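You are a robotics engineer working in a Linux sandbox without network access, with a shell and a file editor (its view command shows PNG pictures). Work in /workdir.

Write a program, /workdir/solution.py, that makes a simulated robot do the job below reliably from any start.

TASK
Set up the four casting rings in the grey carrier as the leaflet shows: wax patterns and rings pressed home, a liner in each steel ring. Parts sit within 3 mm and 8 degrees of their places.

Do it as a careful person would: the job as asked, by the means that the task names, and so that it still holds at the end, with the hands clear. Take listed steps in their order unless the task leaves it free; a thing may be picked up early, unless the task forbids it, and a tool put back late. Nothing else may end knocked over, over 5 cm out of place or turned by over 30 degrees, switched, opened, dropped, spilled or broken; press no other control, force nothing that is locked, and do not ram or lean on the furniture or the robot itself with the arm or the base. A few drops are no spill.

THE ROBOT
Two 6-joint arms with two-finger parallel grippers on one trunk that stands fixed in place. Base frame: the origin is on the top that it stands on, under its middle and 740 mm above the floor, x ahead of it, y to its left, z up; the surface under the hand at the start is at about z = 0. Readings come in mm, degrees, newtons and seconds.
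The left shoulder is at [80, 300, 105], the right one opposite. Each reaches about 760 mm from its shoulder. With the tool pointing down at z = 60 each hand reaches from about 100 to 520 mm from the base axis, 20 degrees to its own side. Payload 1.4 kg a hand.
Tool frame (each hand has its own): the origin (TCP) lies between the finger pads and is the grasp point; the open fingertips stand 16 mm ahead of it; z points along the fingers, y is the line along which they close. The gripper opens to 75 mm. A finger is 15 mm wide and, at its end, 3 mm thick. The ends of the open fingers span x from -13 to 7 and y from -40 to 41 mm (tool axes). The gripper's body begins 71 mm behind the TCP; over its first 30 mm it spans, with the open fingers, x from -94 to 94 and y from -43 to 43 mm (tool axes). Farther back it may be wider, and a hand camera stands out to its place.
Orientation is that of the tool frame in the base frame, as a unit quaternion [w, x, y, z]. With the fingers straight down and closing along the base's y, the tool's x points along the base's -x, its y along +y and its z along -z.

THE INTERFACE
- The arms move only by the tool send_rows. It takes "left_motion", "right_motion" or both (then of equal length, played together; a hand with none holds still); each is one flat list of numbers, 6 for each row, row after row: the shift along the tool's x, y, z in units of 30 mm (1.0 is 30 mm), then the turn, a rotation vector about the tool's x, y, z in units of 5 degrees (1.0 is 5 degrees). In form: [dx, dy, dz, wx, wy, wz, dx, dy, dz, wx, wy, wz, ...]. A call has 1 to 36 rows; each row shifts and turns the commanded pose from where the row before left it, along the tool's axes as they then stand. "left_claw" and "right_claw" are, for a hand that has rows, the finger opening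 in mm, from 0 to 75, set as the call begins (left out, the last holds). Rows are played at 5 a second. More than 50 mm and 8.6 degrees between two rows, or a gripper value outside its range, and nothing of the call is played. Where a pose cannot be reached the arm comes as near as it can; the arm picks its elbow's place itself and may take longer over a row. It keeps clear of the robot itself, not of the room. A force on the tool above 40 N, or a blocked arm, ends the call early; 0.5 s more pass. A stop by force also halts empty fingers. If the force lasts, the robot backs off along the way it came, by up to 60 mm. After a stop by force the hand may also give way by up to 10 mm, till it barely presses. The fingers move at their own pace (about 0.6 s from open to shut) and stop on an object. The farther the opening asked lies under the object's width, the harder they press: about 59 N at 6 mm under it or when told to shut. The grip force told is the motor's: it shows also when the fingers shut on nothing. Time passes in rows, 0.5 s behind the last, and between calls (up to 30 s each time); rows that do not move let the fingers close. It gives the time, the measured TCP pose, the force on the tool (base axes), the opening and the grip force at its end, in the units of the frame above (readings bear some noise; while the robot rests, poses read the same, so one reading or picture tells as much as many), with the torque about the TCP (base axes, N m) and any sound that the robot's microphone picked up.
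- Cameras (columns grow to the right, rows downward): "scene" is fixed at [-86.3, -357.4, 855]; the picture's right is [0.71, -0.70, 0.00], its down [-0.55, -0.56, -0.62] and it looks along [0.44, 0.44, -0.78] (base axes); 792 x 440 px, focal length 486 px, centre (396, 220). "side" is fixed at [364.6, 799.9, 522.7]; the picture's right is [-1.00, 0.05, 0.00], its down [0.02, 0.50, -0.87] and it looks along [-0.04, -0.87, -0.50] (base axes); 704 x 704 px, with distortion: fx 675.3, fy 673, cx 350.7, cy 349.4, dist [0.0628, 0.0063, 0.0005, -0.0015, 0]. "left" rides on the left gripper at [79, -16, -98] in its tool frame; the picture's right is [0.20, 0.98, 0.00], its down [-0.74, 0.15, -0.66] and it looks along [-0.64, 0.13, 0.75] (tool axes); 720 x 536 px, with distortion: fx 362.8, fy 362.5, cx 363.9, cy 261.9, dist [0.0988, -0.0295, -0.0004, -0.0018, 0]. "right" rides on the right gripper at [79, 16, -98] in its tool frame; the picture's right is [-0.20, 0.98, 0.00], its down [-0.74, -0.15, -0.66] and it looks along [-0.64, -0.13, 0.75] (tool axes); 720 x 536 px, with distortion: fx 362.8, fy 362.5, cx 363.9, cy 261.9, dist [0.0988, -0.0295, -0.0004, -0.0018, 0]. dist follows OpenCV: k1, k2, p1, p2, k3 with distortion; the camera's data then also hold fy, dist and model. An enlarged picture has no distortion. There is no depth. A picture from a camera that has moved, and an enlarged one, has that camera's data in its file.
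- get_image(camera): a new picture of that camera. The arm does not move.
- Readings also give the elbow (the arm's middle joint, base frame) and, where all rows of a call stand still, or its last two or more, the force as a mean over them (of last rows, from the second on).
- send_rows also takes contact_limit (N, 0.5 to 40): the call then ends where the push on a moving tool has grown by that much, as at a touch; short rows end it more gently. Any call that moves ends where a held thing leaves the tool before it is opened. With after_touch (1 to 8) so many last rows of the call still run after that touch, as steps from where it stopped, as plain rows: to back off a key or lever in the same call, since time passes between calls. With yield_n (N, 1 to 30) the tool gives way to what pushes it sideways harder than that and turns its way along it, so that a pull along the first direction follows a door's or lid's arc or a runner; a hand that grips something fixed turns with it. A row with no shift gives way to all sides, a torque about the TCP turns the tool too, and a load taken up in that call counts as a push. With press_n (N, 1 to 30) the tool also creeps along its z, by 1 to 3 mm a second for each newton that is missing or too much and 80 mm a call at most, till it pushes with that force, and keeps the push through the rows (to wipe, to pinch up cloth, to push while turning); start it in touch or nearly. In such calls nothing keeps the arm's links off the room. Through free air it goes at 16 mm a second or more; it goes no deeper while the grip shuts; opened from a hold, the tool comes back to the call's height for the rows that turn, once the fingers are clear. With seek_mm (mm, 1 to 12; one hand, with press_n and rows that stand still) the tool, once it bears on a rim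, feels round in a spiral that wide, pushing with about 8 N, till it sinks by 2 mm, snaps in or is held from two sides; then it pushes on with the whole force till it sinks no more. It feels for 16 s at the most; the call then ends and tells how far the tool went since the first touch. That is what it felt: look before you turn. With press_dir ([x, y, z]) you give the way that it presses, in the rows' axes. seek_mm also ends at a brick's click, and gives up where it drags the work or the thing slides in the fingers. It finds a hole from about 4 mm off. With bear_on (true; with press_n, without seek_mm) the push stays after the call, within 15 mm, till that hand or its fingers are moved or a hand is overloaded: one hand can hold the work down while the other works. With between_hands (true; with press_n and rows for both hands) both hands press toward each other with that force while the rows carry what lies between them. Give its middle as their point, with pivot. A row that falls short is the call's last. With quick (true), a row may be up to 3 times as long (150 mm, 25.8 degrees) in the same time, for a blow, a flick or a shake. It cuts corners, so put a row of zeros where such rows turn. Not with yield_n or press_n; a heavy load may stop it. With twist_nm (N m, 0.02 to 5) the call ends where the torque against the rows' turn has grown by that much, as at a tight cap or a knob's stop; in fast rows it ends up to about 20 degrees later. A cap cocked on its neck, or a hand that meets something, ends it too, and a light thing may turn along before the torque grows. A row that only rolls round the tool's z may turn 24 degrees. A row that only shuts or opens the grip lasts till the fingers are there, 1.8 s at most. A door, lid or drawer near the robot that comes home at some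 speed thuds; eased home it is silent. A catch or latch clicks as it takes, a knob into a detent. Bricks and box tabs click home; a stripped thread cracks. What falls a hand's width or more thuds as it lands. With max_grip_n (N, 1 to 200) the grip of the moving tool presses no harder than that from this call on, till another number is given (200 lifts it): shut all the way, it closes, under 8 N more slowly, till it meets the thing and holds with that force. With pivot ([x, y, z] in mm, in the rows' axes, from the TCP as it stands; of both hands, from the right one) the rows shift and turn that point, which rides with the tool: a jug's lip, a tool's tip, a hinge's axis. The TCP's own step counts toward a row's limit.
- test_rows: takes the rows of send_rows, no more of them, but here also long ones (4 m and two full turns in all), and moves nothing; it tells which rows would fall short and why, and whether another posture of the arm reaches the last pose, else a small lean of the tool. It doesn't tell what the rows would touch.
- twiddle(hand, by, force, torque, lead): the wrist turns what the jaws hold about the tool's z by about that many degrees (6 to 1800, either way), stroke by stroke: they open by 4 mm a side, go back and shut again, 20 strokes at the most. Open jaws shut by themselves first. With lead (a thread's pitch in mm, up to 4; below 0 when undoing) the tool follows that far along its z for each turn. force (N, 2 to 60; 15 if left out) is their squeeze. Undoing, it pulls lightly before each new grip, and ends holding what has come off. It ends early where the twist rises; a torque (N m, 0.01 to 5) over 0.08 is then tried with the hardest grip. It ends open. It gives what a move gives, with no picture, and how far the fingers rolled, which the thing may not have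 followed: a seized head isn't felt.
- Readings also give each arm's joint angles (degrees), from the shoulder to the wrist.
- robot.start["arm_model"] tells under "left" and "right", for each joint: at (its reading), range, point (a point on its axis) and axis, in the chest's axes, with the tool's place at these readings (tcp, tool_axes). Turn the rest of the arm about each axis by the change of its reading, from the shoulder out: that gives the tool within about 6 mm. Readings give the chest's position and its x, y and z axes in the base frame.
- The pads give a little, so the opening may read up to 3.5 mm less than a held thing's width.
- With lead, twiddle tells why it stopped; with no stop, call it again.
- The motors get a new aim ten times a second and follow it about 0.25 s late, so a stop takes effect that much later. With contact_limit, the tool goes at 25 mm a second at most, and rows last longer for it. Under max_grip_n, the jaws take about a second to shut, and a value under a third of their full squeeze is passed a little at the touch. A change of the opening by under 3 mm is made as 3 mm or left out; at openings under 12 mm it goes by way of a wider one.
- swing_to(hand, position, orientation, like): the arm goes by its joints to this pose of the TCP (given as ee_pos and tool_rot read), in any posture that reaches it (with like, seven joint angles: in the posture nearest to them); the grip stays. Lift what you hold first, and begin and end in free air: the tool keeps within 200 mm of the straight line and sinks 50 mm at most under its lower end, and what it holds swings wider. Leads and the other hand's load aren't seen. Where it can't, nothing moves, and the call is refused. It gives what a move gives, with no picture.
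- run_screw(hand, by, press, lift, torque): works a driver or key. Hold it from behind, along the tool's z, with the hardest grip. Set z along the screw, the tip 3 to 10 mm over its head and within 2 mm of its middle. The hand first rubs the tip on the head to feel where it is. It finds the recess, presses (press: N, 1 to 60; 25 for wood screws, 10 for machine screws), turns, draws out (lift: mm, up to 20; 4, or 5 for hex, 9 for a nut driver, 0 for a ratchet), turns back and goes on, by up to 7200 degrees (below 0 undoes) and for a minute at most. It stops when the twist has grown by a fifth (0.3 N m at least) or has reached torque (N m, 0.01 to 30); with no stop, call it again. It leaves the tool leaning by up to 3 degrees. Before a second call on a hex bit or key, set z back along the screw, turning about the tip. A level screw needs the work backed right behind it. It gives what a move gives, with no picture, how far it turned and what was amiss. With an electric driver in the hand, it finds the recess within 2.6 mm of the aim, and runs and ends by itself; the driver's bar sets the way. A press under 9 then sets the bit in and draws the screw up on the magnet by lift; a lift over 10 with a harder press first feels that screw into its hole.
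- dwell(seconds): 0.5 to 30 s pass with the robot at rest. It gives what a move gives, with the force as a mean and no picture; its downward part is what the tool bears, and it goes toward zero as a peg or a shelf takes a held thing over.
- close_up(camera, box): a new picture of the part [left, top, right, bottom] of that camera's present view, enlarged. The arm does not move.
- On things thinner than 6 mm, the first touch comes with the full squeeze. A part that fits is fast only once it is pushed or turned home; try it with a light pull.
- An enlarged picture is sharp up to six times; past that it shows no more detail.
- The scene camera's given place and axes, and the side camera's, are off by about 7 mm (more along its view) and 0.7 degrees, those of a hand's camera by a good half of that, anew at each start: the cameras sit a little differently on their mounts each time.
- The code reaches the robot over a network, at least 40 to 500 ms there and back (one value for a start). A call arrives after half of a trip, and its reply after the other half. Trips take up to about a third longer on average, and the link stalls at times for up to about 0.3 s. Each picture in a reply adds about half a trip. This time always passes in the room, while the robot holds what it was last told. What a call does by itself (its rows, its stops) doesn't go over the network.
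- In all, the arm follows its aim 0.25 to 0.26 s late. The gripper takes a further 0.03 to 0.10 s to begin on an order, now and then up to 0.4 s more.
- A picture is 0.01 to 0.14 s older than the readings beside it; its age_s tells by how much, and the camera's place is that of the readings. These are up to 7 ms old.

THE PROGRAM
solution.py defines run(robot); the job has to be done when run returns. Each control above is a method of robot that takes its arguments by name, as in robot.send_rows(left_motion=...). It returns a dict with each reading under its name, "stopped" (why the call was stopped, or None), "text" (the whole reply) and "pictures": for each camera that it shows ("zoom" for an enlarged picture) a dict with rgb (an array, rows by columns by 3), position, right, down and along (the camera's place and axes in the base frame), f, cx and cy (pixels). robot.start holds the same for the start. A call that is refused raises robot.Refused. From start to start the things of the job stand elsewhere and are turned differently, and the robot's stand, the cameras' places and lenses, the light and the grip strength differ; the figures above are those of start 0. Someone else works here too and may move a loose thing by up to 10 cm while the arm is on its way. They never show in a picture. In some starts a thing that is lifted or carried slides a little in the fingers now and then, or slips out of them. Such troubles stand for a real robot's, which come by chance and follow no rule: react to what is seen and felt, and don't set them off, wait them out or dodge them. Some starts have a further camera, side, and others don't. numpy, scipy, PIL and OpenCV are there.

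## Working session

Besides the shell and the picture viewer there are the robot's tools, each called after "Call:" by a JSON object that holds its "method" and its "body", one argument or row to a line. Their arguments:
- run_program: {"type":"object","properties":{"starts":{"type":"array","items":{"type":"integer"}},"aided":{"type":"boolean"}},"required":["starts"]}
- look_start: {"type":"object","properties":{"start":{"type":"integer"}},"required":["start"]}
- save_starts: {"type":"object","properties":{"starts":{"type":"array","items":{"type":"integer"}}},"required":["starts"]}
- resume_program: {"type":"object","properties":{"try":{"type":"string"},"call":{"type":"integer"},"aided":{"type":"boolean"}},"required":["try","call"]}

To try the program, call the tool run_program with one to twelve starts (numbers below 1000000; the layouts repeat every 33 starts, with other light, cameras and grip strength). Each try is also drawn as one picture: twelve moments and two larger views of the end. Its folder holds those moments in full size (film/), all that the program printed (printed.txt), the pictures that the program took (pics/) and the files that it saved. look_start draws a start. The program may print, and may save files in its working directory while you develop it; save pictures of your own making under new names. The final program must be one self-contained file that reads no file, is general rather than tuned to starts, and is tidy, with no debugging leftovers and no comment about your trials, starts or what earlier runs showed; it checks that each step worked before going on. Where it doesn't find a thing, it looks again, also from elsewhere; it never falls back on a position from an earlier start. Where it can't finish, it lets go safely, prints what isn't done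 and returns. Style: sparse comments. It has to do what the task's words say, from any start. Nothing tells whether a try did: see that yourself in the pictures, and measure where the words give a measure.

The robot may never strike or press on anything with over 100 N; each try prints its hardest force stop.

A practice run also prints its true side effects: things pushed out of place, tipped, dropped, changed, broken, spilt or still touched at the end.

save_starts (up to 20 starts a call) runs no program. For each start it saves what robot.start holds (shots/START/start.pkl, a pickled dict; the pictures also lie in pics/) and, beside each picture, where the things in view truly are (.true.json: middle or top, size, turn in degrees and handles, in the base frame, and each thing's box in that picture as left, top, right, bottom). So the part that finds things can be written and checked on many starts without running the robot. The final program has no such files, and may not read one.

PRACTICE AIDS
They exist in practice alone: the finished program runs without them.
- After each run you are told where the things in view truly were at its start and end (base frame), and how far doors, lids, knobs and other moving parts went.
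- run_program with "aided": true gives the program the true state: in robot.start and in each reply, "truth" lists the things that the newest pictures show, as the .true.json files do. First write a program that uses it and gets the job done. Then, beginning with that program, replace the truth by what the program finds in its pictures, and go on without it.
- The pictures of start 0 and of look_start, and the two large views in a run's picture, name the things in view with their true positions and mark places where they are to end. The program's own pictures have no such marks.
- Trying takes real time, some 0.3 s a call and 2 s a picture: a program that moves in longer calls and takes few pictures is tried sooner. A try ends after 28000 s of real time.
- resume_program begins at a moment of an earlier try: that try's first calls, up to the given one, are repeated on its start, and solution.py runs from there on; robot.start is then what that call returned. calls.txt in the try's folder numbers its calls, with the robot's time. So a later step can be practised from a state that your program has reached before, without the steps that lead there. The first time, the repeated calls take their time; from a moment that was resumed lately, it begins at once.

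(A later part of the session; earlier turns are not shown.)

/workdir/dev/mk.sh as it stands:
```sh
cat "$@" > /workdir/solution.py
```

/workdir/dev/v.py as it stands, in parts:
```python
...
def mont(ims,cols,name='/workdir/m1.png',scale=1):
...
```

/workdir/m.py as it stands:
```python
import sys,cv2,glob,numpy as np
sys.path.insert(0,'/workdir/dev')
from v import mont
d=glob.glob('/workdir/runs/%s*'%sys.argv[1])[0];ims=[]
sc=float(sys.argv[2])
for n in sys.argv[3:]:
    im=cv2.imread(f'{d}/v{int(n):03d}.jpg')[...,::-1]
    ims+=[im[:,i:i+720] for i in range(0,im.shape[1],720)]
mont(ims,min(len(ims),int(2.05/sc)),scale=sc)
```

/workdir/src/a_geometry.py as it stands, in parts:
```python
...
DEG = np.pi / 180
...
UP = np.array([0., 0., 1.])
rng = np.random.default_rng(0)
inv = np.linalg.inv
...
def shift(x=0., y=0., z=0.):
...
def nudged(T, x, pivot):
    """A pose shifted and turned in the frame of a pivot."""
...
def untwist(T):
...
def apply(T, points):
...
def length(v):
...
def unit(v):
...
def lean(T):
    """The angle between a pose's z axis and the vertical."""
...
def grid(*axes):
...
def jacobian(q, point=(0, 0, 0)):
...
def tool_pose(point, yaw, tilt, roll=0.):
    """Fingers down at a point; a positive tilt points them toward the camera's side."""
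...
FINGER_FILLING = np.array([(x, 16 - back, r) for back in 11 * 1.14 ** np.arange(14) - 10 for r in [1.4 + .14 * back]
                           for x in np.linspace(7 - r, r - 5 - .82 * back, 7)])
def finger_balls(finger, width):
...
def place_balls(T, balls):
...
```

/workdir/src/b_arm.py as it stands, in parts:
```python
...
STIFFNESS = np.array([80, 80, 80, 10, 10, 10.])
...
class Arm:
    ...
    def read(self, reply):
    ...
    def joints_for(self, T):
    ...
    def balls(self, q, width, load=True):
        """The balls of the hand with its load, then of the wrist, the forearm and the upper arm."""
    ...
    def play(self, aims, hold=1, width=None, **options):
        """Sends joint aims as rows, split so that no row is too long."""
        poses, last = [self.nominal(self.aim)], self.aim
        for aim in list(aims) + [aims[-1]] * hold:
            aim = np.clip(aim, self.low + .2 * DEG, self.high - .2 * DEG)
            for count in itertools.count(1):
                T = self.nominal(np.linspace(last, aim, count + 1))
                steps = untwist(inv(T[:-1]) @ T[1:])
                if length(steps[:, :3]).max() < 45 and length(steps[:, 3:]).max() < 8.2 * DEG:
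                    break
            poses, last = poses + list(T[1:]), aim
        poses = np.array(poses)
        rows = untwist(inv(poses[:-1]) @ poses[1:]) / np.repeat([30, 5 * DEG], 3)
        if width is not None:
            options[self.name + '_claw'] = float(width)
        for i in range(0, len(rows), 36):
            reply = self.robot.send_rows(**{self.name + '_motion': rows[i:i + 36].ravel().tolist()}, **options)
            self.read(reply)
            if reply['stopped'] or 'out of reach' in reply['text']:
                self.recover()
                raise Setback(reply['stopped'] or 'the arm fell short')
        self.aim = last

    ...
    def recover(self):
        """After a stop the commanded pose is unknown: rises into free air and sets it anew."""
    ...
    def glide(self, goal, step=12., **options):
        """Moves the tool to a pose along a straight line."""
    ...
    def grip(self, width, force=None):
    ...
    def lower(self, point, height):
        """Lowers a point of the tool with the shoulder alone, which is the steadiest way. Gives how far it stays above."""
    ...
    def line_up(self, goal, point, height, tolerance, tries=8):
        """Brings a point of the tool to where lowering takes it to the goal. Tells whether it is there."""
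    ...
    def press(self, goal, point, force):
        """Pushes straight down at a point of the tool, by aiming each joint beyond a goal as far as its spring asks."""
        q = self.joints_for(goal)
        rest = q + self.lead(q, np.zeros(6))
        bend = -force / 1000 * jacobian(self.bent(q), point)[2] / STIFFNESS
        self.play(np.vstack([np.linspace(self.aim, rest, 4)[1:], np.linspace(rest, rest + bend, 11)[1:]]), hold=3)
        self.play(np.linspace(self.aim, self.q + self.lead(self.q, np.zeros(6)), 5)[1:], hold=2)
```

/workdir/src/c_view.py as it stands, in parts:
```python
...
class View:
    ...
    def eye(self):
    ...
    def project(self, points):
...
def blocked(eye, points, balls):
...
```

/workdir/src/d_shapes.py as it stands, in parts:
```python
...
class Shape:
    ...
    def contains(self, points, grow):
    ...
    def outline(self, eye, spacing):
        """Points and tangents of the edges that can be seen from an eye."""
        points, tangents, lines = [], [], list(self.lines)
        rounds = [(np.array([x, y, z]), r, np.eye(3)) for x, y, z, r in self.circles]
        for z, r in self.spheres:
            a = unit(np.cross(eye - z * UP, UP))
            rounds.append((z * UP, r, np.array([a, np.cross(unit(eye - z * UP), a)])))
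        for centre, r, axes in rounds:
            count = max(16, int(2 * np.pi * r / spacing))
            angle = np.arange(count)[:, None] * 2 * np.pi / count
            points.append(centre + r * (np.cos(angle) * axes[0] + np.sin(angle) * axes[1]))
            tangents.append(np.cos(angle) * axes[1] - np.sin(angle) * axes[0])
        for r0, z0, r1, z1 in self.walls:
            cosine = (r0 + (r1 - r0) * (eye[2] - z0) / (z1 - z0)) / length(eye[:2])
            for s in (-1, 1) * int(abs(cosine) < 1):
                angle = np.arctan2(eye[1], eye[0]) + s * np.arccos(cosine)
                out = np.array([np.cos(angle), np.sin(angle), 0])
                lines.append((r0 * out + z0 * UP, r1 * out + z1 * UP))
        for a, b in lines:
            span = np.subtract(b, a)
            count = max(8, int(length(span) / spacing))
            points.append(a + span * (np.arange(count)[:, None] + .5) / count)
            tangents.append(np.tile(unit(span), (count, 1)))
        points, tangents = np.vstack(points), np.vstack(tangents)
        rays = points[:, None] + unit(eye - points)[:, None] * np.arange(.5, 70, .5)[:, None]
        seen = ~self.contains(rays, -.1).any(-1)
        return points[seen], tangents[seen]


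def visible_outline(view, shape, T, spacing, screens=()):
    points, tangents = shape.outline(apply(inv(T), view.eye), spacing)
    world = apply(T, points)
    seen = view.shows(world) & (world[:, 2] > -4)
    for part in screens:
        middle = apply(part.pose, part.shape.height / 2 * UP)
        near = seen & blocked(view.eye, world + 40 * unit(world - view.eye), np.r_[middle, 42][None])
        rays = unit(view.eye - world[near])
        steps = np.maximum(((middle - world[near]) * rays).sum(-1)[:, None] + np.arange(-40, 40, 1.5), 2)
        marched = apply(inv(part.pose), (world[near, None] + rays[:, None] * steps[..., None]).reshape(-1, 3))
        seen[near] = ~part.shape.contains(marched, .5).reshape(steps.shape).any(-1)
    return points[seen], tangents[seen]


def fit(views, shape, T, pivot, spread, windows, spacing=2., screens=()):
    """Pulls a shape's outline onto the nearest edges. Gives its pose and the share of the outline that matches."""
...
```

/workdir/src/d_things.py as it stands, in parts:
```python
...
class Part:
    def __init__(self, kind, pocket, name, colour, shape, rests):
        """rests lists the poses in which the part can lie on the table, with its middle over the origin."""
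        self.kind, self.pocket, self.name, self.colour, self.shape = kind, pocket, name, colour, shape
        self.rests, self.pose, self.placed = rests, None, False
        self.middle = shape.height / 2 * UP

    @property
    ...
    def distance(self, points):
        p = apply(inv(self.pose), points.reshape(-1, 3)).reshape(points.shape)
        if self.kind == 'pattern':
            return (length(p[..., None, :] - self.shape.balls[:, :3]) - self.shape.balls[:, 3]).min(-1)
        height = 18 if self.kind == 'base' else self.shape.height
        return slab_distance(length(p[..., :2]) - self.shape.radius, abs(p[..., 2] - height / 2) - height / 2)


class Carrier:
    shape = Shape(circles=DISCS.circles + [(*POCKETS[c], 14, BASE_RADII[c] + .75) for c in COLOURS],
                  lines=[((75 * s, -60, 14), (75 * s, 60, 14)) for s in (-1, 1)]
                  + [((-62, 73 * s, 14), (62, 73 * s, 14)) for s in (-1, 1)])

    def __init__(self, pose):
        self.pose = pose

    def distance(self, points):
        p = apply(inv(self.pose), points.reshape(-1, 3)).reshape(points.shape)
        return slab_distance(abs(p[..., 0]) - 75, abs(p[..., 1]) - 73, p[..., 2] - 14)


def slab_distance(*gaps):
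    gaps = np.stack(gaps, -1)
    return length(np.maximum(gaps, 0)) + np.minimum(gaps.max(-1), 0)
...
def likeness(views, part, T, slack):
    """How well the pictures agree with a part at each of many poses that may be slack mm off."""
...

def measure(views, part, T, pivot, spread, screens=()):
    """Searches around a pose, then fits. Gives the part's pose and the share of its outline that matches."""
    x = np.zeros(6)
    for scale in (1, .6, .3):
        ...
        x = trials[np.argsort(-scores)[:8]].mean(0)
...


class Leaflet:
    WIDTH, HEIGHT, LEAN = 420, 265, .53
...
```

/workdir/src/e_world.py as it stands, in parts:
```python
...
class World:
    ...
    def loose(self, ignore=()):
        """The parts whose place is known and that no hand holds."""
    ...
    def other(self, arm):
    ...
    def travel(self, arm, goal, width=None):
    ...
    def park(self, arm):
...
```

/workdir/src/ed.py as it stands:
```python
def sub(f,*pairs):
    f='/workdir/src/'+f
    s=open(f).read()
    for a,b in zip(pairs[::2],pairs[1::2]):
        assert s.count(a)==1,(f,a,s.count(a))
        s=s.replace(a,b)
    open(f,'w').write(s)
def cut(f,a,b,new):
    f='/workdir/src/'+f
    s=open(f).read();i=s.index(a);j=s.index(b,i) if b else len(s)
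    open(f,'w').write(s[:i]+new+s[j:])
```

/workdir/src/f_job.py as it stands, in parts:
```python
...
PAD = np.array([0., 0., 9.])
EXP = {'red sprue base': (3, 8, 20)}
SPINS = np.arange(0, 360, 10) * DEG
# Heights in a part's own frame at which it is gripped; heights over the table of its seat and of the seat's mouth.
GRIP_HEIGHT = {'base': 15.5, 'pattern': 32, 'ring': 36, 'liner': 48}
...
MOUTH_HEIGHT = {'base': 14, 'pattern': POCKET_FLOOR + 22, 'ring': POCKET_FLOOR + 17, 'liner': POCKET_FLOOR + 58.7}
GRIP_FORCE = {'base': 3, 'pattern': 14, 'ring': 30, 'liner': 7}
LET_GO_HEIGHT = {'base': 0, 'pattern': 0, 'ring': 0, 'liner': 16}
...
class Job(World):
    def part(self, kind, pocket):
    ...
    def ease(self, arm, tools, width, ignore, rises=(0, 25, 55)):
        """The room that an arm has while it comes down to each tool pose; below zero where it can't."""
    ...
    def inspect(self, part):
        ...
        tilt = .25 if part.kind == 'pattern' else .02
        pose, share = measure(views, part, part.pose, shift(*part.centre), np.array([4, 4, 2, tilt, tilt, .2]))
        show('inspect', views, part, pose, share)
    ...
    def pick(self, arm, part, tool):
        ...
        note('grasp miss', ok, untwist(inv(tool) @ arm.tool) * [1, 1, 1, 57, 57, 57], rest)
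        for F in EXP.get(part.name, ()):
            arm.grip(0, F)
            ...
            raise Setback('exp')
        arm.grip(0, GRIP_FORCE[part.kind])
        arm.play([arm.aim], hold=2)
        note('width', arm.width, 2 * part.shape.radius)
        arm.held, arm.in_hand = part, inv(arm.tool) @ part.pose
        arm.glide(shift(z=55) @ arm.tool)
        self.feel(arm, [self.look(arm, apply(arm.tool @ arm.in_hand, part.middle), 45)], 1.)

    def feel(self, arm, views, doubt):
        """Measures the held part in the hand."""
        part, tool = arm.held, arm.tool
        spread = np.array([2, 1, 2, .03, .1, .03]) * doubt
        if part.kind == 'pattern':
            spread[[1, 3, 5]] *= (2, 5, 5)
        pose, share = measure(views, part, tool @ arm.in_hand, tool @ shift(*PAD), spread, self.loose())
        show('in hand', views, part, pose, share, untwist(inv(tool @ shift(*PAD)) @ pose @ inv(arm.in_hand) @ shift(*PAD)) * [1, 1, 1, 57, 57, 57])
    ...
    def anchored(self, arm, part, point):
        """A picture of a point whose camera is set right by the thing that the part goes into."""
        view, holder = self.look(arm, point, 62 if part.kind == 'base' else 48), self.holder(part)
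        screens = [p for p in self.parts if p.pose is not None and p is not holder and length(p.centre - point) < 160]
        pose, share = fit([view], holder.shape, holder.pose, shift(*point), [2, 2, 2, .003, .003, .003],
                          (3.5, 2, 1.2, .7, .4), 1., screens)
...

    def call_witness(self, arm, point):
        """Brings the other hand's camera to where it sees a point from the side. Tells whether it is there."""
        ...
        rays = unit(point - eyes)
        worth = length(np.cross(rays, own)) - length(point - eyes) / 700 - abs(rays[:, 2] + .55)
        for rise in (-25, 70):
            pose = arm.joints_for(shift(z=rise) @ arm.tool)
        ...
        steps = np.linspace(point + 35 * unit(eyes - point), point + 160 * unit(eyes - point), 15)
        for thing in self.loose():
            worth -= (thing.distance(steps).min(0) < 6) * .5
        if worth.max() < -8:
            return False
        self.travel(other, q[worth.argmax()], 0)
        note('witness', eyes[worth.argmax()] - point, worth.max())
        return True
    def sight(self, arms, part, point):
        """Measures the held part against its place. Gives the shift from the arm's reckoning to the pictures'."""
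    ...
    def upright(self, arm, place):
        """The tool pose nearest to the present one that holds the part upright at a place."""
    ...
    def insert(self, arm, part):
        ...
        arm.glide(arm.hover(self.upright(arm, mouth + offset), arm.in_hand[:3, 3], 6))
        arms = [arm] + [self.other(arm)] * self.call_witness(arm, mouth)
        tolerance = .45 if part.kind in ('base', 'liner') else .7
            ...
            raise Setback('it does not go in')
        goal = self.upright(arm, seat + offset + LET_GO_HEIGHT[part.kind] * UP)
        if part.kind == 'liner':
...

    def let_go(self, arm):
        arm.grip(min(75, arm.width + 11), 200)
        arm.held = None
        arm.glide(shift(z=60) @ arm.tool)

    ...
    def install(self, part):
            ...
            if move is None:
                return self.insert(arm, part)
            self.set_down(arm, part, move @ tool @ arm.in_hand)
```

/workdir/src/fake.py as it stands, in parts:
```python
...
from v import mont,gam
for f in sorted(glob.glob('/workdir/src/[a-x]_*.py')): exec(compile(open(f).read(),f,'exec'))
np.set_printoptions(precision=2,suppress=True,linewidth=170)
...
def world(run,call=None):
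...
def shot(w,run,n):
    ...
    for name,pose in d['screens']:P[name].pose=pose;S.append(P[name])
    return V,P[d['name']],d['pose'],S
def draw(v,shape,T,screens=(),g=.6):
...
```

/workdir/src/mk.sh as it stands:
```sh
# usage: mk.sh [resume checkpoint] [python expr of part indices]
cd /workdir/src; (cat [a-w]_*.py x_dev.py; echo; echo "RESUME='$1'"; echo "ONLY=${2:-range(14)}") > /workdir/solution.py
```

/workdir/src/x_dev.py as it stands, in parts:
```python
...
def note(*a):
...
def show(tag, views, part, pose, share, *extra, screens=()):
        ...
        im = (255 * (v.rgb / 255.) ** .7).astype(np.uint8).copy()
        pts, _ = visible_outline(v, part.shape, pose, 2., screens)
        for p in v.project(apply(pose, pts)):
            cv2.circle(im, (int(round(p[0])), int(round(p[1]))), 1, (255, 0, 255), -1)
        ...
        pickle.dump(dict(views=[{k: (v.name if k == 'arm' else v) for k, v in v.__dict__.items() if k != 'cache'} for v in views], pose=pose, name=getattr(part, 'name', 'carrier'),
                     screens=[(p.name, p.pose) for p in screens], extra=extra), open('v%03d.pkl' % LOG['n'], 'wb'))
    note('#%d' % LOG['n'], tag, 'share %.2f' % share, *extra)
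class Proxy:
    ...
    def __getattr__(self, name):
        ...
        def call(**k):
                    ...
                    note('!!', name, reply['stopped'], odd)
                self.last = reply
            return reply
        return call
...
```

View /workdir/m1.png

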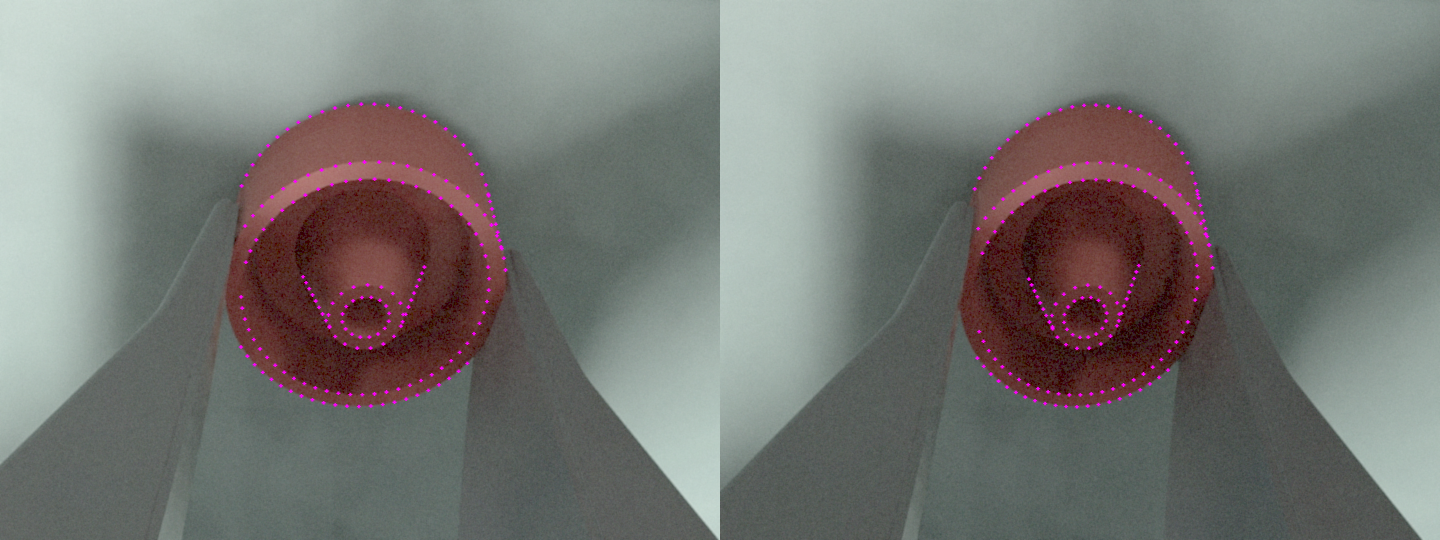

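```bash
cd /workdir/src; cat > /tmp/e.py <<'E'
import sys;sys.path.insert(0,'/workdir/src')
from ed import *
cut('d_things.py','def measure','class Leaflet','''def measure(views, part, T, pivot, spread, screens=(), finest=.4):
    """Searches around a pose, then fits. Gives the part's pose and the share of its outline that matches."""
    x, T = np.zeros(6), T @ part.squash
    for scale in (1, .6, .3):
        trials = x + rng.normal(size=(1200, 6)) * scale
        scores = likeness(views, part, nudged(T, trials * spread, pivot), 2.5 * scale) - .008 * (trials ** 2).sum(-1)
        x = trials[np.argsort(-scores)[:8]].mean(0)
    fits = [fit(views, part.shape, start, pivot, spread, np.geomspace(2, finest, 4), 1., screens)
            for start in (T, nudged(T, x * spread, pivot))]
    T, share = max(fits, key=lambda pair: pair[1])
    return T @ inv(part.squash), share


''')
sub('d_things.py',"        self.middle = shape.height / 2 * UP\n","        self.middle, self.squash = shape.height / 2 * UP, np.eye(4)\n")
cut('f_job.py','        for F in EXP','        arm.grip(0, GRIP_FORCE','')
sub('f_job.py',"EXP = {'red sprue base': (3, 8, 20)}\n","",
'''        arm.held, arm.in_hand = part, inv(arm.tool) @ part.pose
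''','''        arm.held, arm.in_hand = part, inv(arm.tool) @ part.pose
        arm.in_hand[1, 3] -= apply(arm.in_hand, GRIP_HEIGHT[part.kind] * UP)[1]
''',
"np.array([4, 4, 2, tilt, tilt, .2]))","np.array([4, 4, 2, tilt, tilt, .2]), finest=1.)",
'''        part, tool = arm.held, arm.tool
''','''        part, tool = arm.held, arm.tool
        if part.soft:
            across = np.r_[arm.in_hand[1, :2], 0, 0]
            part.squash = np.eye(4) - np.outer(across, across) * max(0, 1 - (arm.width + 1.3) / 2 / part.shape.radius)
''',"        arm.held = None\n","        arm.held.squash, arm.held = np.eye(4), None\n",
'''        for thing in self.loose():
            worth -= (thing.distance(steps).min(0) < 6) * .5
''','''        for thing in self.loose():
            worth -= (thing.distance(steps).min(0) < 6) * .5
        hand = np.vstack([place_balls(arm.tool, finger_balls(FINGER_FILLING, arm.width)), arm.balls(arm.q, arm.width, False)])
        foot = point + grid([-1, 0, 1], [-1, 0, 1], [0, 1]) * [size, size, 18]
        worth -= [2 * blocked(eye, foot, hand + [0, 0, 0, 2]).mean() for eye in eyes]
''',"    def call_witness(self, arm, point):","    def call_witness(self, arm, point, size):",
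"self.call_witness(arm, mouth)","self.call_witness(arm, mouth, .8 * part.shape.radius)",
"'base': 3,","'base': 2,","        arm.grip(0, GRIP_FORCE[part.kind])","        arm.grip(0, 3 if part.soft else GRIP_FORCE[part.kind])")
sub('d_things.py',"self.rests, self.pose, self.placed = rests, None, False\n","self.rests, self.pose, self.placed = rests, None, False\n        self.soft = kind != 'pattern' and 'steel' not in name\n")
sub('x_dev.py',"        pts, _ = visible_outline(v, part.shape, pose, 2., screens)\n        for p in v.project(apply(pose, pts)):","        T = pose @ getattr(part, 'squash', np.eye(4))\n        pts, _ = visible_outline(v, part.shape, T, 2., screens)\n        for p in v.project(apply(T, pts)):",
"extra=extra)","extra=extra, squash=getattr(part, 'squash', None))")
sub('fake.py',"    return V,P[d","    P[d['name']].squash=d.get('squash')\n    return V,P[d")
E
python3 /tmp/e.py; sh mk.sh /workdir/runs/016_start0/ck105.pkl "range(4)"
```

```text
(no output)
```

Call:
{"method": "resume_program", "body": {
  "try": "016_start0",
  "call": 105
}}

```text
start 0: the program ran to its end; ended at 518 s after 154 calls; force stops 0; side effects: none; picture: runs/019_start0/film.png
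truly, at the start (base frame, mm): ring carrier middle [255.0, 19.0, 7.0], turned -95.0 degrees; red sprue base middle [139.0, 183.0, 11.0], turned 15.0 degrees; small ring liner middle [411.0, -13.0, 25.0], turned -34.0 degrees; green sprue base middle [348.0, 161.0, 11.0], turned -32.0 degrees; yellow sprue base middle [270.0, 302.0, 11.0], turned 79.0 degrees; blue sprue base middle [249.0, 145.0, 11.0], turned -90.0 degrees; large ring liner middle [410.0, -181.0, 25.0], turned -113.0 degrees; red wax pattern middle [361.0, 310.0, 4.0], turned -158.0 degrees; small steel ring middle [183.0, -115.0, 17.0], turned -75.0 degrees; green wax pattern middle [554.0, 286.0, 4.0], turned 41.0 degrees; green silicone ring middle [385.0, -84.0, 20.0], turned 52.0 degrees; yellow wax pattern middle [409.0, 51.0, 6.0], turned -55.0 degrees; yellow silicone ring middle [207.0, -226.0, 27.0], turned -127.0 degrees; blue wax pattern middle [440.0, 285.0, 7.0], turned 82.0 degrees; large steel ring middle [403.0, -268.0, 27.0], turned -160.0 degrees; green post middle [442.0, -338.0, 53.0], turned -90.0 degrees
truly, at the end (base frame, mm): ring carrier middle [255.0, 19.0, 7.0], turned -95.0 degrees; red sprue base middle [222.0, 59.0, 19.0], turned -41.0 degrees; small ring liner middle [411.0, -13.0, 25.0], turned -34.0 degrees; green sprue base middle [217.0, -15.0, 19.0], turned 161.0 degrees; yellow sprue base middle [292.0, 54.0, 19.0], turned 83.0 degrees; blue sprue base middle [286.0, -21.0, 19.0], turned -42.0 degrees; large ring liner middle [410.0, -181.0, 25.0], turned -113.0 degrees; red wax pattern middle [361.0, 310.0, 4.0], turned -158.0 degrees; small steel ring middle [183.0, -115.0, 17.0], turned -75.0 degrees; green wax pattern middle [554.0, 286.0, 4.0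], turned 41.0 degrees; green silicone ring middle [385.0, -84.0, 20.0], turned 52.0 degrees; yellow wax pattern middle [409.0, 51.0, 6.0], turned -55.0 degrees; yellow silicone ring middle [207.0, -226.0, 27.0], turned -127.0 degrees; blue wax pattern middle [440.0, 285.0, 7.0], turned 82.0 degrees; large steel ring middle [403.0, -268.0, 27.0], turned -160.0 degrees; wax stand middle [424.0, 185.0, 9.0], turned -90.0 degrees
```

```bash
cd /workdir; grep -v "anchor" runs/019_start0/log.txt | cut -c1-110| head -100; ls runs/019_start0/ck*; tail -n1 runs/019_start0/calls.txt
```

```text
[105] ===== red sprue base t=0
[109] #1 inspect share 0.97
[109] plan red sprue base worth 21.0 left tilt 0 False
[111] #2 pregrasp share 0.83
[115] grasp miss True [-0.6  0.2  0.4 -0.3 -0.4 -0.2] -0.42
[117] width 38.6 43.0
[119] #3 in hand share 0.89 [-0.7  0.2  0.4 -0.5 -0.5  0.5]
[119] fitting 15.0 tilt 1
[121] #5 sight share 0.84 [ 0.  -0.   0.   0.  -0.   0.5]
[124] witness [  -9.6 -246.   109.1] 0.02
[126] #8 sight share 0.74 [ 0.1 -0.  -0.2  0.1  0.   0.1]
[126] off hover [ 0.7  0.4  2.1 -0.1 -0.   0. ]
[127] lowered -0.57 [-0.7 -0.9 -5.6]
[129] pressed 3 [-0.5 -0.7 -0.3] 38.6
[133] #11 seated share 0.67 [-0.7  0.7  0. ] 0.59
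[133] ===== green sprue base t=42
[139] #12 inspect share 0.68
[139] plan green sprue base worth 21.0 left tilt 0 False
[141] #13 pregrasp share 0.85
[144] grasp miss True [ 0.5  0.2  1.7 -1.1 -0.3  0.5] -1.69
[146] width 44.8 49.0
[148] #14 in hand share 0.83 [-0.2  0.5  1.1 -0.1 -0.5  2.1]
[148] fitting 14.98 tilt 2
[151] #16 sight share 0.86 [ 0.1 -0.1 -0.1  0.1  0.1  0.2]
[153] witness [-228.2 -154.7  158.3] 0.27
[155] #19 sight share 0.68 [ 0.6 -0.2 -0.9  0.4  0.4 -0.6]
[155] off hover [-1.6  0.4  4.  -0.4  0.5  0. ]
[157] line up True
[159] #22 sight share 0.64 [ 0.3 -0.3 -0.4 -0.3  0.1  1.2]
[159] off hover [-0.6 -1.4 -2.3 -0.5  0.2  0. ]
[160] line up True
[162] #25 sight share 0.66 [-0.2  0.1  0.2 -0.2 -0.1  0.6]
[162] off hover [ 0.7  0.1 -0.7  0.1 -0.2  0. ]
[166] line up True
[168] #28 sight share 0.68 [ 0.1 -0.1 -0.2  0.  -0.   0.2]
[168] off hover [-0.2 -0.4 -1.5 -0.2  0.   0. ]
[169] lowered 0.35 [ 0.2  1.3 -4.7]
[171] pressed 3 [-0.3  0.8  0.7] 44.8
[175] #31 seated share 0.70 [ 0.  -0.4 -0.2] 0.63
[175] ===== yellow sprue base t=109
[180] #32 inspect share 0.93
[180] plan yellow sprue base worth 21.0 left tilt 0 False
[182] #33 pregrasp share 0.87
[186] grasp miss True [-0.4  1.1 -0.1  0.  -0.3  2.8] 0.1
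[188] width 50.3 54.0
[190] #34 in hand share 0.88 [-2.   0.2  1.1 -0.1 -0.6 -0.6]
[190] fitting 14.98 tilt 1
[192] #36 sight share 0.85 [ 0.  -0.   0.   0.1  0.   0.3]
[194] witness [   9.4 -216.    61.5] 0.01
[196] #39 sight share 0.62 [ 0.4 -0.1 -0.7  0.5  0.4 -1.5]
[196] off hover [ 0.4 -1.8  4.  -0.8  0.2  0. ]
[198] line up True
[200] #42 sight share 0.66 [ 0.3 -0.2 -0.4  0.3  0.3 -1. ]
[200] off hover [-1.1  0.1 -1.4 -0.6  0.9  0. ]
[201] line up True
[203] #45 sight share 0.64 [-0.   0.   0.   0.1  0.  -1. ]
[203] off hover [ 0.1 -0.4  1.  -0.8  0.3  0. ]
[205] lowered -0.36 [-0.6  0.8 -5.4]
[207] pressed 3 [-1.4  0.7 -0. ] 50.3
[211] #48 seated share 0.65 [-0.1  0.6 -0.3] 0.24
[211] ===== blue sprue base t=168
[217] #49 inspect share 0.89
[217] plan blue sprue base worth 19.4 left tilt 0 False
[219] #50 pregrasp share 0.86
[222] grasp miss True [-0.3 -0.5 -0.3  0.3 -0.3  2.1] 0.34
[224] width 52.9 59.0
[226] #51 in hand share 0.85 [-1.   0.2  1.   0.  -0.4  1.1]
[226] fitting 14.07 tilt 1
[228] #53 sight share 0.85 [ 0.  -0.  -0.   0.1 -0.  -0. ]
[231] witness [-188.5  112.    58.3] 0.03
[233] #56 sight share 0.71 [ 0.   0.  -0.   0.1  0.  -0.2]
[233] off hover [ 1.  -0.6  1.7 -0.3 -0.   0. ]
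[240] line up True
[242] #59 sight share 0.71 [ 0.1 -0.  -0.2 -0.2  0.1  0. ]
[242] off hover [-0.9 -0.3 -0.3 -0.2  0.7  0. ]
[247] line up True
[249] #62 sight share 0.74 [-0.   0.  -0.   0.   0.  -0.5]
[249] off hover [ 0.7  0.2 -1.9 -0.1  0.3  0. ]
[250] line up True
[252] #65 sight share 0.74 [ 0.1 -0.  -0.2 -0.1  0.2 -0.1]
[252] off hover [-0.4  0.4 -1.8 -0.   0.8  0. ]
[253] lowered -0.72 [-1.2  0.5 -5.7]
[255] pressed 3 [-1.2  0.7 -0.3] 52.9
[259] #68 seated share 0.45 [-0.6 -0.2 -0.3] 1.36
runs/019_start0/ck105.pkl
runs/019_start0/ck133.pkl
runs/019_start0/ck175.pkl
runs/019_start0/ck211.pkl
runs/019_start0/ck259.pkl
259 517.9 s close_up
```

```bash
cd /workdir; python3 m.py 019 .5 19 39 48 68; sh src/mk.sh /workdir/runs/019_start0/ck259.pkl "range(8)"
```

```text
(no output)
```

View /workdir/m1.png

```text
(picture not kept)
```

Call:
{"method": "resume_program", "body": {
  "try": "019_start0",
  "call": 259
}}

```text
start 0: the program ran to its end; ended at 602 s after 40 calls; force stops 0; side effects: cr tree red is still touched; picture: runs/020_start0/film.png
truly, at the start (base frame, mm): ring carrier middle [255.0, 19.0, 7.0], turned -95.0 degrees; red sprue base middle [139.0, 183.0, 11.0], turned 15.0 degrees; small ring liner middle [411.0, -13.0, 25.0], turned -34.0 degrees; green sprue base middle [348.0, 161.0, 11.0], turned -32.0 degrees; yellow sprue base middle [270.0, 302.0, 11.0], turned 79.0 degrees; blue sprue base middle [249.0, 145.0, 11.0], turned -90.0 degrees; large ring liner middle [410.0, -181.0, 25.0], turned -113.0 degrees; red wax pattern middle [361.0, 310.0, 4.0], turned -158.0 degrees; small steel ring middle [183.0, -115.0, 17.0], turned -75.0 degrees; green wax pattern middle [554.0, 286.0, 4.0], turned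 41.0 degrees; green silicone ring middle [385.0, -84.0, 20.0], turned 52.0 degrees; yellow wax pattern middle [409.0, 51.0, 6.0], turned -55.0 degrees; yellow silicone ring middle [207.0, -226.0, 27.0], turned -127.0 degrees; blue wax pattern middle [440.0, 285.0, 7.0], turned 82.0 degrees; large steel ring middle [403.0, -268.0, 27.0], turned -160.0 degrees; green post middle [442.0, -338.0, 53.0], turned -90.0 degrees
truly, at the end (base frame, mm): ring carrier middle [255.0, 19.0, 7.0], turned -95.0 degrees; red sprue base middle [218.0, 65.0, 31.0], turned -40.0 degrees; small ring liner middle [411.0, -13.0, 25.0], turned -34.0 degrees; green sprue base middle [217.0, -15.0, 19.0], turned 159.0 degrees; yellow sprue base middle [292.0, 53.0, 21.0], turned 82.0 degrees; blue sprue base middle [286.0, -21.0, 19.0], turned -42.0 degrees; large ring liner middle [410.0, -181.0, 25.0], turned -113.0 degrees; red wax pattern middle [213.0, 71.0, 50.0], turned 137.0 degrees; small steel ring middle [183.0, -115.0, 17.0], turned -75.0 degrees; green wax pattern middle [554.0, 286.0, 4.0], turned 41.0 degrees; green silicone ring middle [385.0, -84.0, 20.0], turned 52.0 degrees; yellow wax pattern middle [409.0, 51.0, 6.0], turned -55.0 degrees; yellow silicone ring middle [207.0, -226.0, 27.0], turned -127.0 degrees; blue wax pattern middle [440.0, 285.0, 7.0], turned 82.0 degrees; large steel ring middle [403.0, -268.0, 27.0], turned -160.0 degrees; wax stand middle [424.0, 185.0, 9.0], turned -90.0 degrees
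red wax pattern np.linspace(rest, rest + bend, 11)[1:]]), hold=3)
    ~~~~~~~~~^^^^^^^^^^^^^^^^^^^^^^^^^^^^^^^^^^^^^^^^^^^^^^^^^^^^^^^^^^^^^^^^^^^^^^^^^^^^^^^^^^^^^^^^^^^^^^^^^
  File "solution.py", line 276, in play
    raise Setback(reply['stopped'] or 'the arm fell short')
<run_path>.Setback: the arm fell short
```

```bash
cd /workdir; grep -v "^  " runs/020_start0/log.txt | cut -c1-130 | head -60; tail -n 6 runs/020_start0/calls.txt; ls runs/020_start0 | head -50 | tr '\n' ' '
```

```text
[259] ===== red wax pattern t=0
[265] #1 inspect share 0.78
[265] plan red wax pattern worth 15.4 left tilt 34 False
[267] #2 pregrasp share 0.86
[273] grasp miss True [ 0.7 -0.6 -2.   0.4 -0.5 -1.4] 2.0
[275] width 9.1 10.0
[277] #3 in hand share 0.82 [ 0.5  0.1  0.3 -1.9 -1.1  4.1]
[277] fitting 14.95 tilt 58
[279] #4 anchor share 0.90 [-0.6  0.3 -0.7]
[279] #5 sight share 0.78 [ 0.2  0.  -0.2  0.3  0.  -0.5]
[281] witness [ -38.8 -166.2  109.6] 0.65
[282] #6 anchor share 0.83 [-0.4  0.6 -0.3]
[283] #7 anchor share 0.84 [-0.9  0.4 -0.4]
[283] #8 sight share 0.78 [ 1.1 -0.  -0.6 -0.1 -4.1  0.1]
[283] off hover [ 1.1  0.4 -2.2 -0.1 -4.   0. ]
[286] line up True
[287] #9 anchor share 0.85 [-1.   0.2 -0.7]
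[288] #10 anchor share 0.85 [-0.5  0.5  0.4]
[288] #11 sight share 0.75 [-0.1 -0.   0.1 -0.  -0.8  0. ]
[288] off hover [ 1.3  0.5  2.  -0.2 -1.5  0. ]
[291] line up True
[292] #12 anchor share 0.82 [-0.7  0.3 -0.3]
[293] #13 anchor share 0.83 [-0.   0.7  1.1]
[293] #14 sight share 0.82 [ 0.3 -0.1 -0.1  0.   0.2 -0. ]
[293] off hover [ 0.2 -0.2 -0.2 -0.6 -0.7  0. ]
[294] lowered -1.0 [-1.3  0.9 -6. ]
[296] pressed 3 [ 2.7 -4.1  6.9] 9.0
[299] Traceback (most recent call last):
<run_path>.Setback: the arm fell short

294 591.3 s send_rows
295 595.1 s send_rows
296 596.8 s send_rows
297 599.2 s send_rows
298 601.5 s send_rows
299 602.3 s swing_to
calls.txt ck259.pkl ck299.pkl film film.png log.txt pics printed.txt solution.py v001.jpg v001.pkl v002.jpg v002.pkl v003.jpg v003.pkl v004.jpg v004.pkl v005.jpg v005.pkl v006.jpg v006.pkl v007.jpg v007.pkl v008.jpg v008.pkl v009.jpg v009.pkl v010.jpg v010.pkl v011.jpg v011.pkl v012.jpg v012.pkl v013.jpg v013.pkl v014.jpg v014.pkl 
```

```bash
cd /workdir; python3 m.py 020 .5 1 2 3 5 8 14; cat > /tmp/t.py <<'E'
exec(open('/workdir/src/fake.py').read())
w=world('020',299);a=w.arms[0];print(a.q/DEG,a.aim/DEG)
V,p,T,S=shot(w,'020',14);print(V[0].q/DEG)
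q=V[0].q;print(-12/1000*jacobian(q,a.in_hand[:3,3])[2]/STIFFNESS/DEG, a.in_hand)
E
python3 /tmp/t.py
```

```text
[-53.79 -31.39  58.21 -70.1   -1.     5.1 ] [-53.87 -31.4   58.2  -70.1   -0.88   4.99]
[-53.48 -34.29  65.8  -85.5   -1.19   5.4 ]
[ 0.    2.35  3.63 12.5   0.31 -0.25] [[-0.6  -0.06 -0.8  22.43]
 [ 0.02  1.   -0.09  2.76]
 [ 0.8  -0.07 -0.6  32.8 ]
 [ 0.    0.    0.    1.  ]]
```

View /workdir/m1.png

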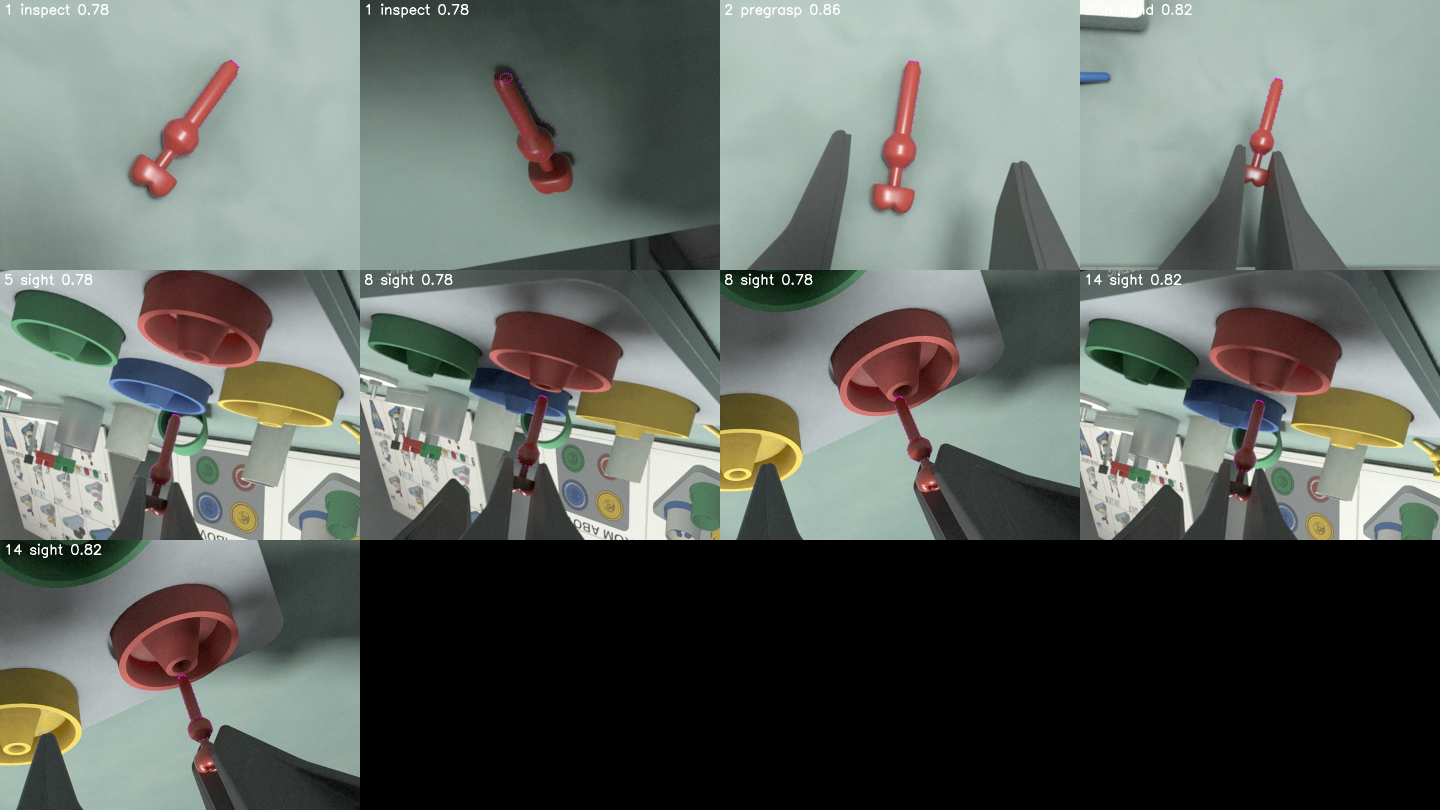

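```bash
cd /workdir; grep -n "anchor" runs/019_start0/log.txt | sed -n '17,24p;36,39p'; cat > /tmp/t.py <<'E'
exec(open('/workdir/src/fake.py').read())
w=world('019',175);ims=[]
for n in (47,67):
    V,p,T,S=shot(w,'019',n);v=V[0]
    ims.append(draw(v,p.shape,T,S))
    print(v.eye,v.f,v.q/DEG)
    T2,sh=fit(V,p.shape,T,shift(*T[:3,3]),[3,3,3,.02,.02,.02],(3,2,1,.5),1.,S);print(sh,untwist(inv(T)@T2)*[1,1,1,57,57,57])
mont(ims,2)
E
python3 /tmp/t.py
```

```text
64:[192] #35 anchor share 0.84 [-0.1 -0.5 -0.1]
67:[195] #37 anchor share 0.85 [ 0.3 -0.4  0.2]
68:[196] #38 anchor share 0.65 [-0.8 -3.4  1.2]
72:[199] #40 anchor share 0.83 [ 0.6 -0.3  0.3]
73:[200] #41 anchor share 0.66 [-0.2 -3.2  1.8]
77:[202] #43 anchor share 0.85 [ 0.4 -0.2  0.2]
78:[203] #44 anchor share 0.67 [ 0.1 -3.2  2.1]
83:[210] #46 anchor share 0.76 [-0.6  0.  -0.1]
119:[259] #67 anchor share 0.44 [ 0.4 -0.4  0.2]
[ 310.9  -161.19   76.96] 908.4 [ 28.6    3.18  31.71 -64.09  50.91  50.6 ]
0.7628458498023716 [ 0.42 -0.02  0.09  0.15  0.05 -0.02]
[107.74  89.81  71.56] 933.2 [ 80.71  17.09  13.89 -34.9  -55.3  -95.3 ]
0.5950413223140496 [ 0.27  1.1   0.93  0.49  1.44 -0.28]
```

View /workdir/m1.png

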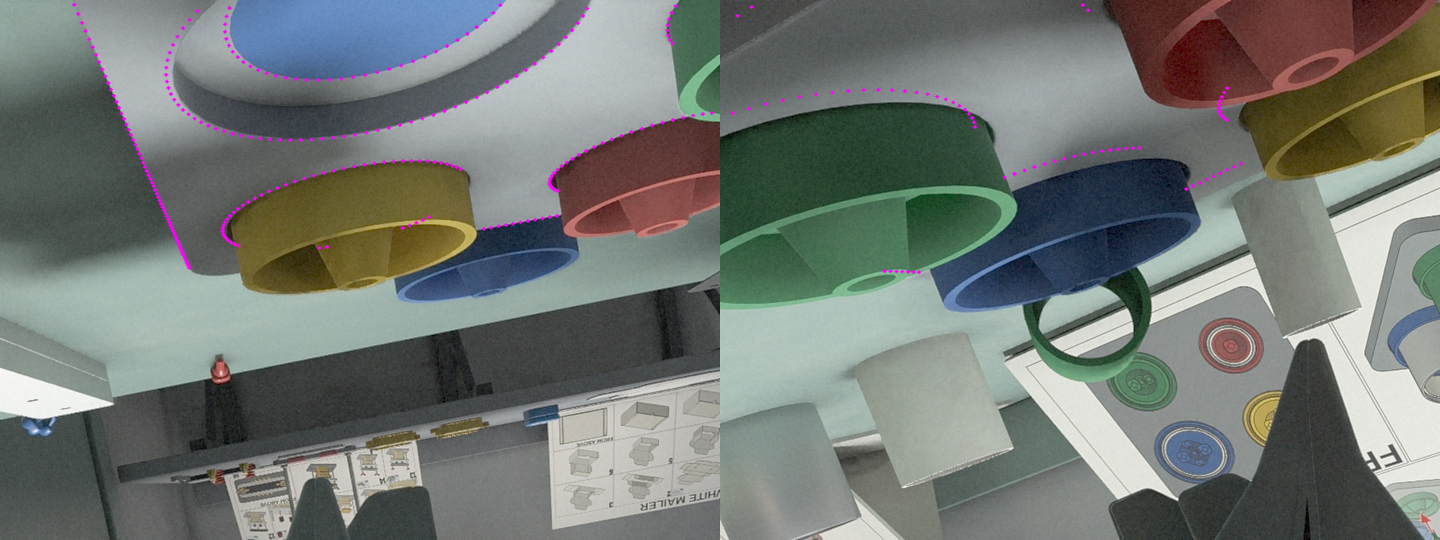

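```bash
cd /workdir/src; cat > /tmp/e.py <<'E'
import sys;sys.path.insert(0,'/workdir/src')
from ed import *
cut('d_shapes.py','    for part in screens','    return points[seen], tangents[seen]\n\n\ndef fit','''    for thing in screens:
        seen[seen] = ~thing.hides(view.eye, world[seen])
''')
sub('d_things.py','''class Carrier:
''','''class Carrier:
    name = 'carrier'
''','''        return slab_distance(abs(p[..., 0]) - 75, abs(p[..., 1]) - 73, p[..., 2] - 14)
''','''        return slab_distance(abs(p[..., 0]) - 75, abs(p[..., 1]) - 73, p[..., 2] - 14)

    def hides(self, eye, points):
        return self.distance(points) < 1
''','''        return slab_distance(length(p[..., :2]) - self.shape.radius, abs(p[..., 2] - height / 2) - height / 2)
''','''        return slab_distance(length(p[..., :2]) - self.shape.radius, abs(p[..., 2] - height / 2) - height / 2)

    def hides(self, eye, points):
        rays = unit(eye - points)
        along = ((self.centre - points) * rays).sum(-1)
        hidden = length(points + np.maximum(along, 0)[:, None] * rays - self.centre) < 42
        steps = np.maximum(along[hidden, None] + np.arange(-40, 40, 1.2), 1.5)
        marched = apply(inv(self.pose), (points[hidden, None] + rays[hidden, None] * steps[..., None]).reshape(-1, 3))
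        hidden[hidden] = self.shape.contains(marched, .4).reshape(steps.shape).any(-1)
        return hidden
''')
sub('b_arm.py',"                self.recover()\n","                note('short', reply['text'][:400])\n                self.recover()\n")
sub('f_job.py','''        screens = [p for p in self.parts if p.pose is not None and p is not holder and length(p.centre - point) < 160]
''','''        screens = [p for p in [self.carrier] + self.parts if p.pose is not None and p is not holder]
''',"        worth = length(np.cross(rays, own)) - length(point - eyes) / 700 - abs(rays[:, 2] + .55)\n",
"        worth = length(np.cross(rays, own)) - length(point - eyes) / 700 - 1.5 * abs(rays[:, 2] + .55)\n",
"        arms = [arm] + [self.other(arm)] * self.call_witness(arm, mouth, .8 * part.shape.radius)\n",
"        arms = [arm] + [self.other(arm)] * (part.kind != 'base' and self.call_witness(arm, mouth, .8 * part.shape.radius))\n",
"'base': 2, 'pattern': 14","'base': 3, 'pattern': 14","3 if part.soft else GRIP_FORCE[part.kind]","2 if part.soft else GRIP_FORCE[part.kind]")
cut('f_job.py','        goal = self.upright(arm, seat + offset + LET','    def let_go','''        if part.kind in ('liner', 'base'):
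            arm.glide(self.upright(arm, seat + offset + LET_GO_HEIGHT[part.kind] * UP), step=6)
        else:
            for depth in (7, 9, 11):
                rest = arm.lower(tip, mouth[2] + offset[2] - depth)
                note('lowered', depth, rest, apply(arm.tool, tip) - offset - mouth)
                self.sight(arms, part, mouth + 5 * UP)
                note('   seen at', part.pose[:3, 3] - mouth, lean(part.pose) / DEG)
                if rest > 1 or part.pose[2, 3] - mouth[2] > 2 - depth:
                    break
        part.pose = shift(*-offset) @ arm.tool @ arm.in_hand
        self.let_go(arm)
        self.review(arms, part)
        part.placed = True

    def review(self, arms, part):
        """Measures a part that stands in its place."""
        seat = self.seat(part)[:3, 3]
        views = [self.anchored(arm, part, np.r_[seat[:2], MOUTH_HEIGHT[part.kind] + 12]) for arm in arms]
        screens = self.loose([part]) + [self.carrier]
        pivot = shift(*seat[:2], MOUTH_HEIGHT[part.kind] - 4)
        pose, share = measure(views, part, part.pose, pivot, np.array([.7, .7, 3, .05, .05, .001]), screens)
        show('review', views, part, pose, share, pose[:3, 3] - seat, lean(pose) / DEG, screens=screens)
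        part.pose = pose
        return views[0].offset

    def press_home(self, part):
        """Presses a pattern down by its head with shut fingers, a ring by its rim with a fingertip on either side."""
        width = 0 if part.kind == 'pattern' else part.shape.solids[0, :2].sum() - 3
        yaws, tilts = grid(SPINS, [0, -12, 12, -25, 25]).T
        tips = np.c_[1 - 4.5 * np.sign(tilts), 0 * tilts, 16 + 0 * tilts]
        top = apply(part.pose, part.shape.height * UP)
        tools = tool_pose(top, yaws, tilts * DEG) @ shift(*-tips.T)
        options = [(worth[k], k, arm) for arm in self.arms
                   for worth in [self.ease(arm, tools, width, [part], (-8, 25)) - abs(tilts) / 3
                                 - 2 * abs(np.nan_to_num(arm.joints_for(tools)[:, 5]))]
                   for k in [worth.argmax()]]
        worth, k, arm = max(options, key=lambda option: option[0])
        note('press plan', worth, arm.name, tilts[k])
        self.park(self.other(arm))
        self.travel(arm, arm.joints_for(shift(z=22) @ tools[k]), width)
        arms = [arm] + [self.other(arm)] * self.call_witness(arm, top - 20 * UP, .8 * part.shape.radius)
        offset = self.review(arms, part)
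        goal = shift(*apply(part.pose, part.shape.height * UP) + offset - top) @ tools[k]
        note('line up', arm.line_up(goal, tips[k], 4, .6))
        note('touch', arm.lower(tips[k], apply(goal, tips[k])[2] - 1), apply(arm.tool, tips[k]) - apply(goal, tips[k]))
        for force in (3, 6, 10, 15, 20, 26, 32):
            z = apply(arm.tool, tips[k])[2] - apply(goal, tips[k])[2]
            arm.press(shift(z=z - 1.5) @ goal, tips[k], force)
            note('pressed', force, apply(arm.tool, tips[k]) - apply(goal, tips[k]))
            self.review(arms, part)
        arm.glide(shift(z=40) @ arm.tool)
        self.review(arms, part)

''')
sub('f_job.py',"                return self.insert(arm, part)\n","""                self.insert(arm, part)
                if part.kind in ('pattern', 'ring'):
                    self.press_home(part)
                return
""")
sub('x_dev.py',"                self.last = reply\n","                self.last = reply\n")
sub('b_arm.py',"        self.play(np.linspace(self.aim, self.q + self.lead","        note('   force', np.array(self.robot.last[self.name + '_ft_force']), apply(self.tool, point) - apply(goal, point))\n        self.play(np.linspace(self.aim, self.q + self.lead")
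E
python3 /tmp/e.py; sh mk.sh /workdir/runs/019_start0/ck259.pkl "range(6)"
```

```text
(no output)
```

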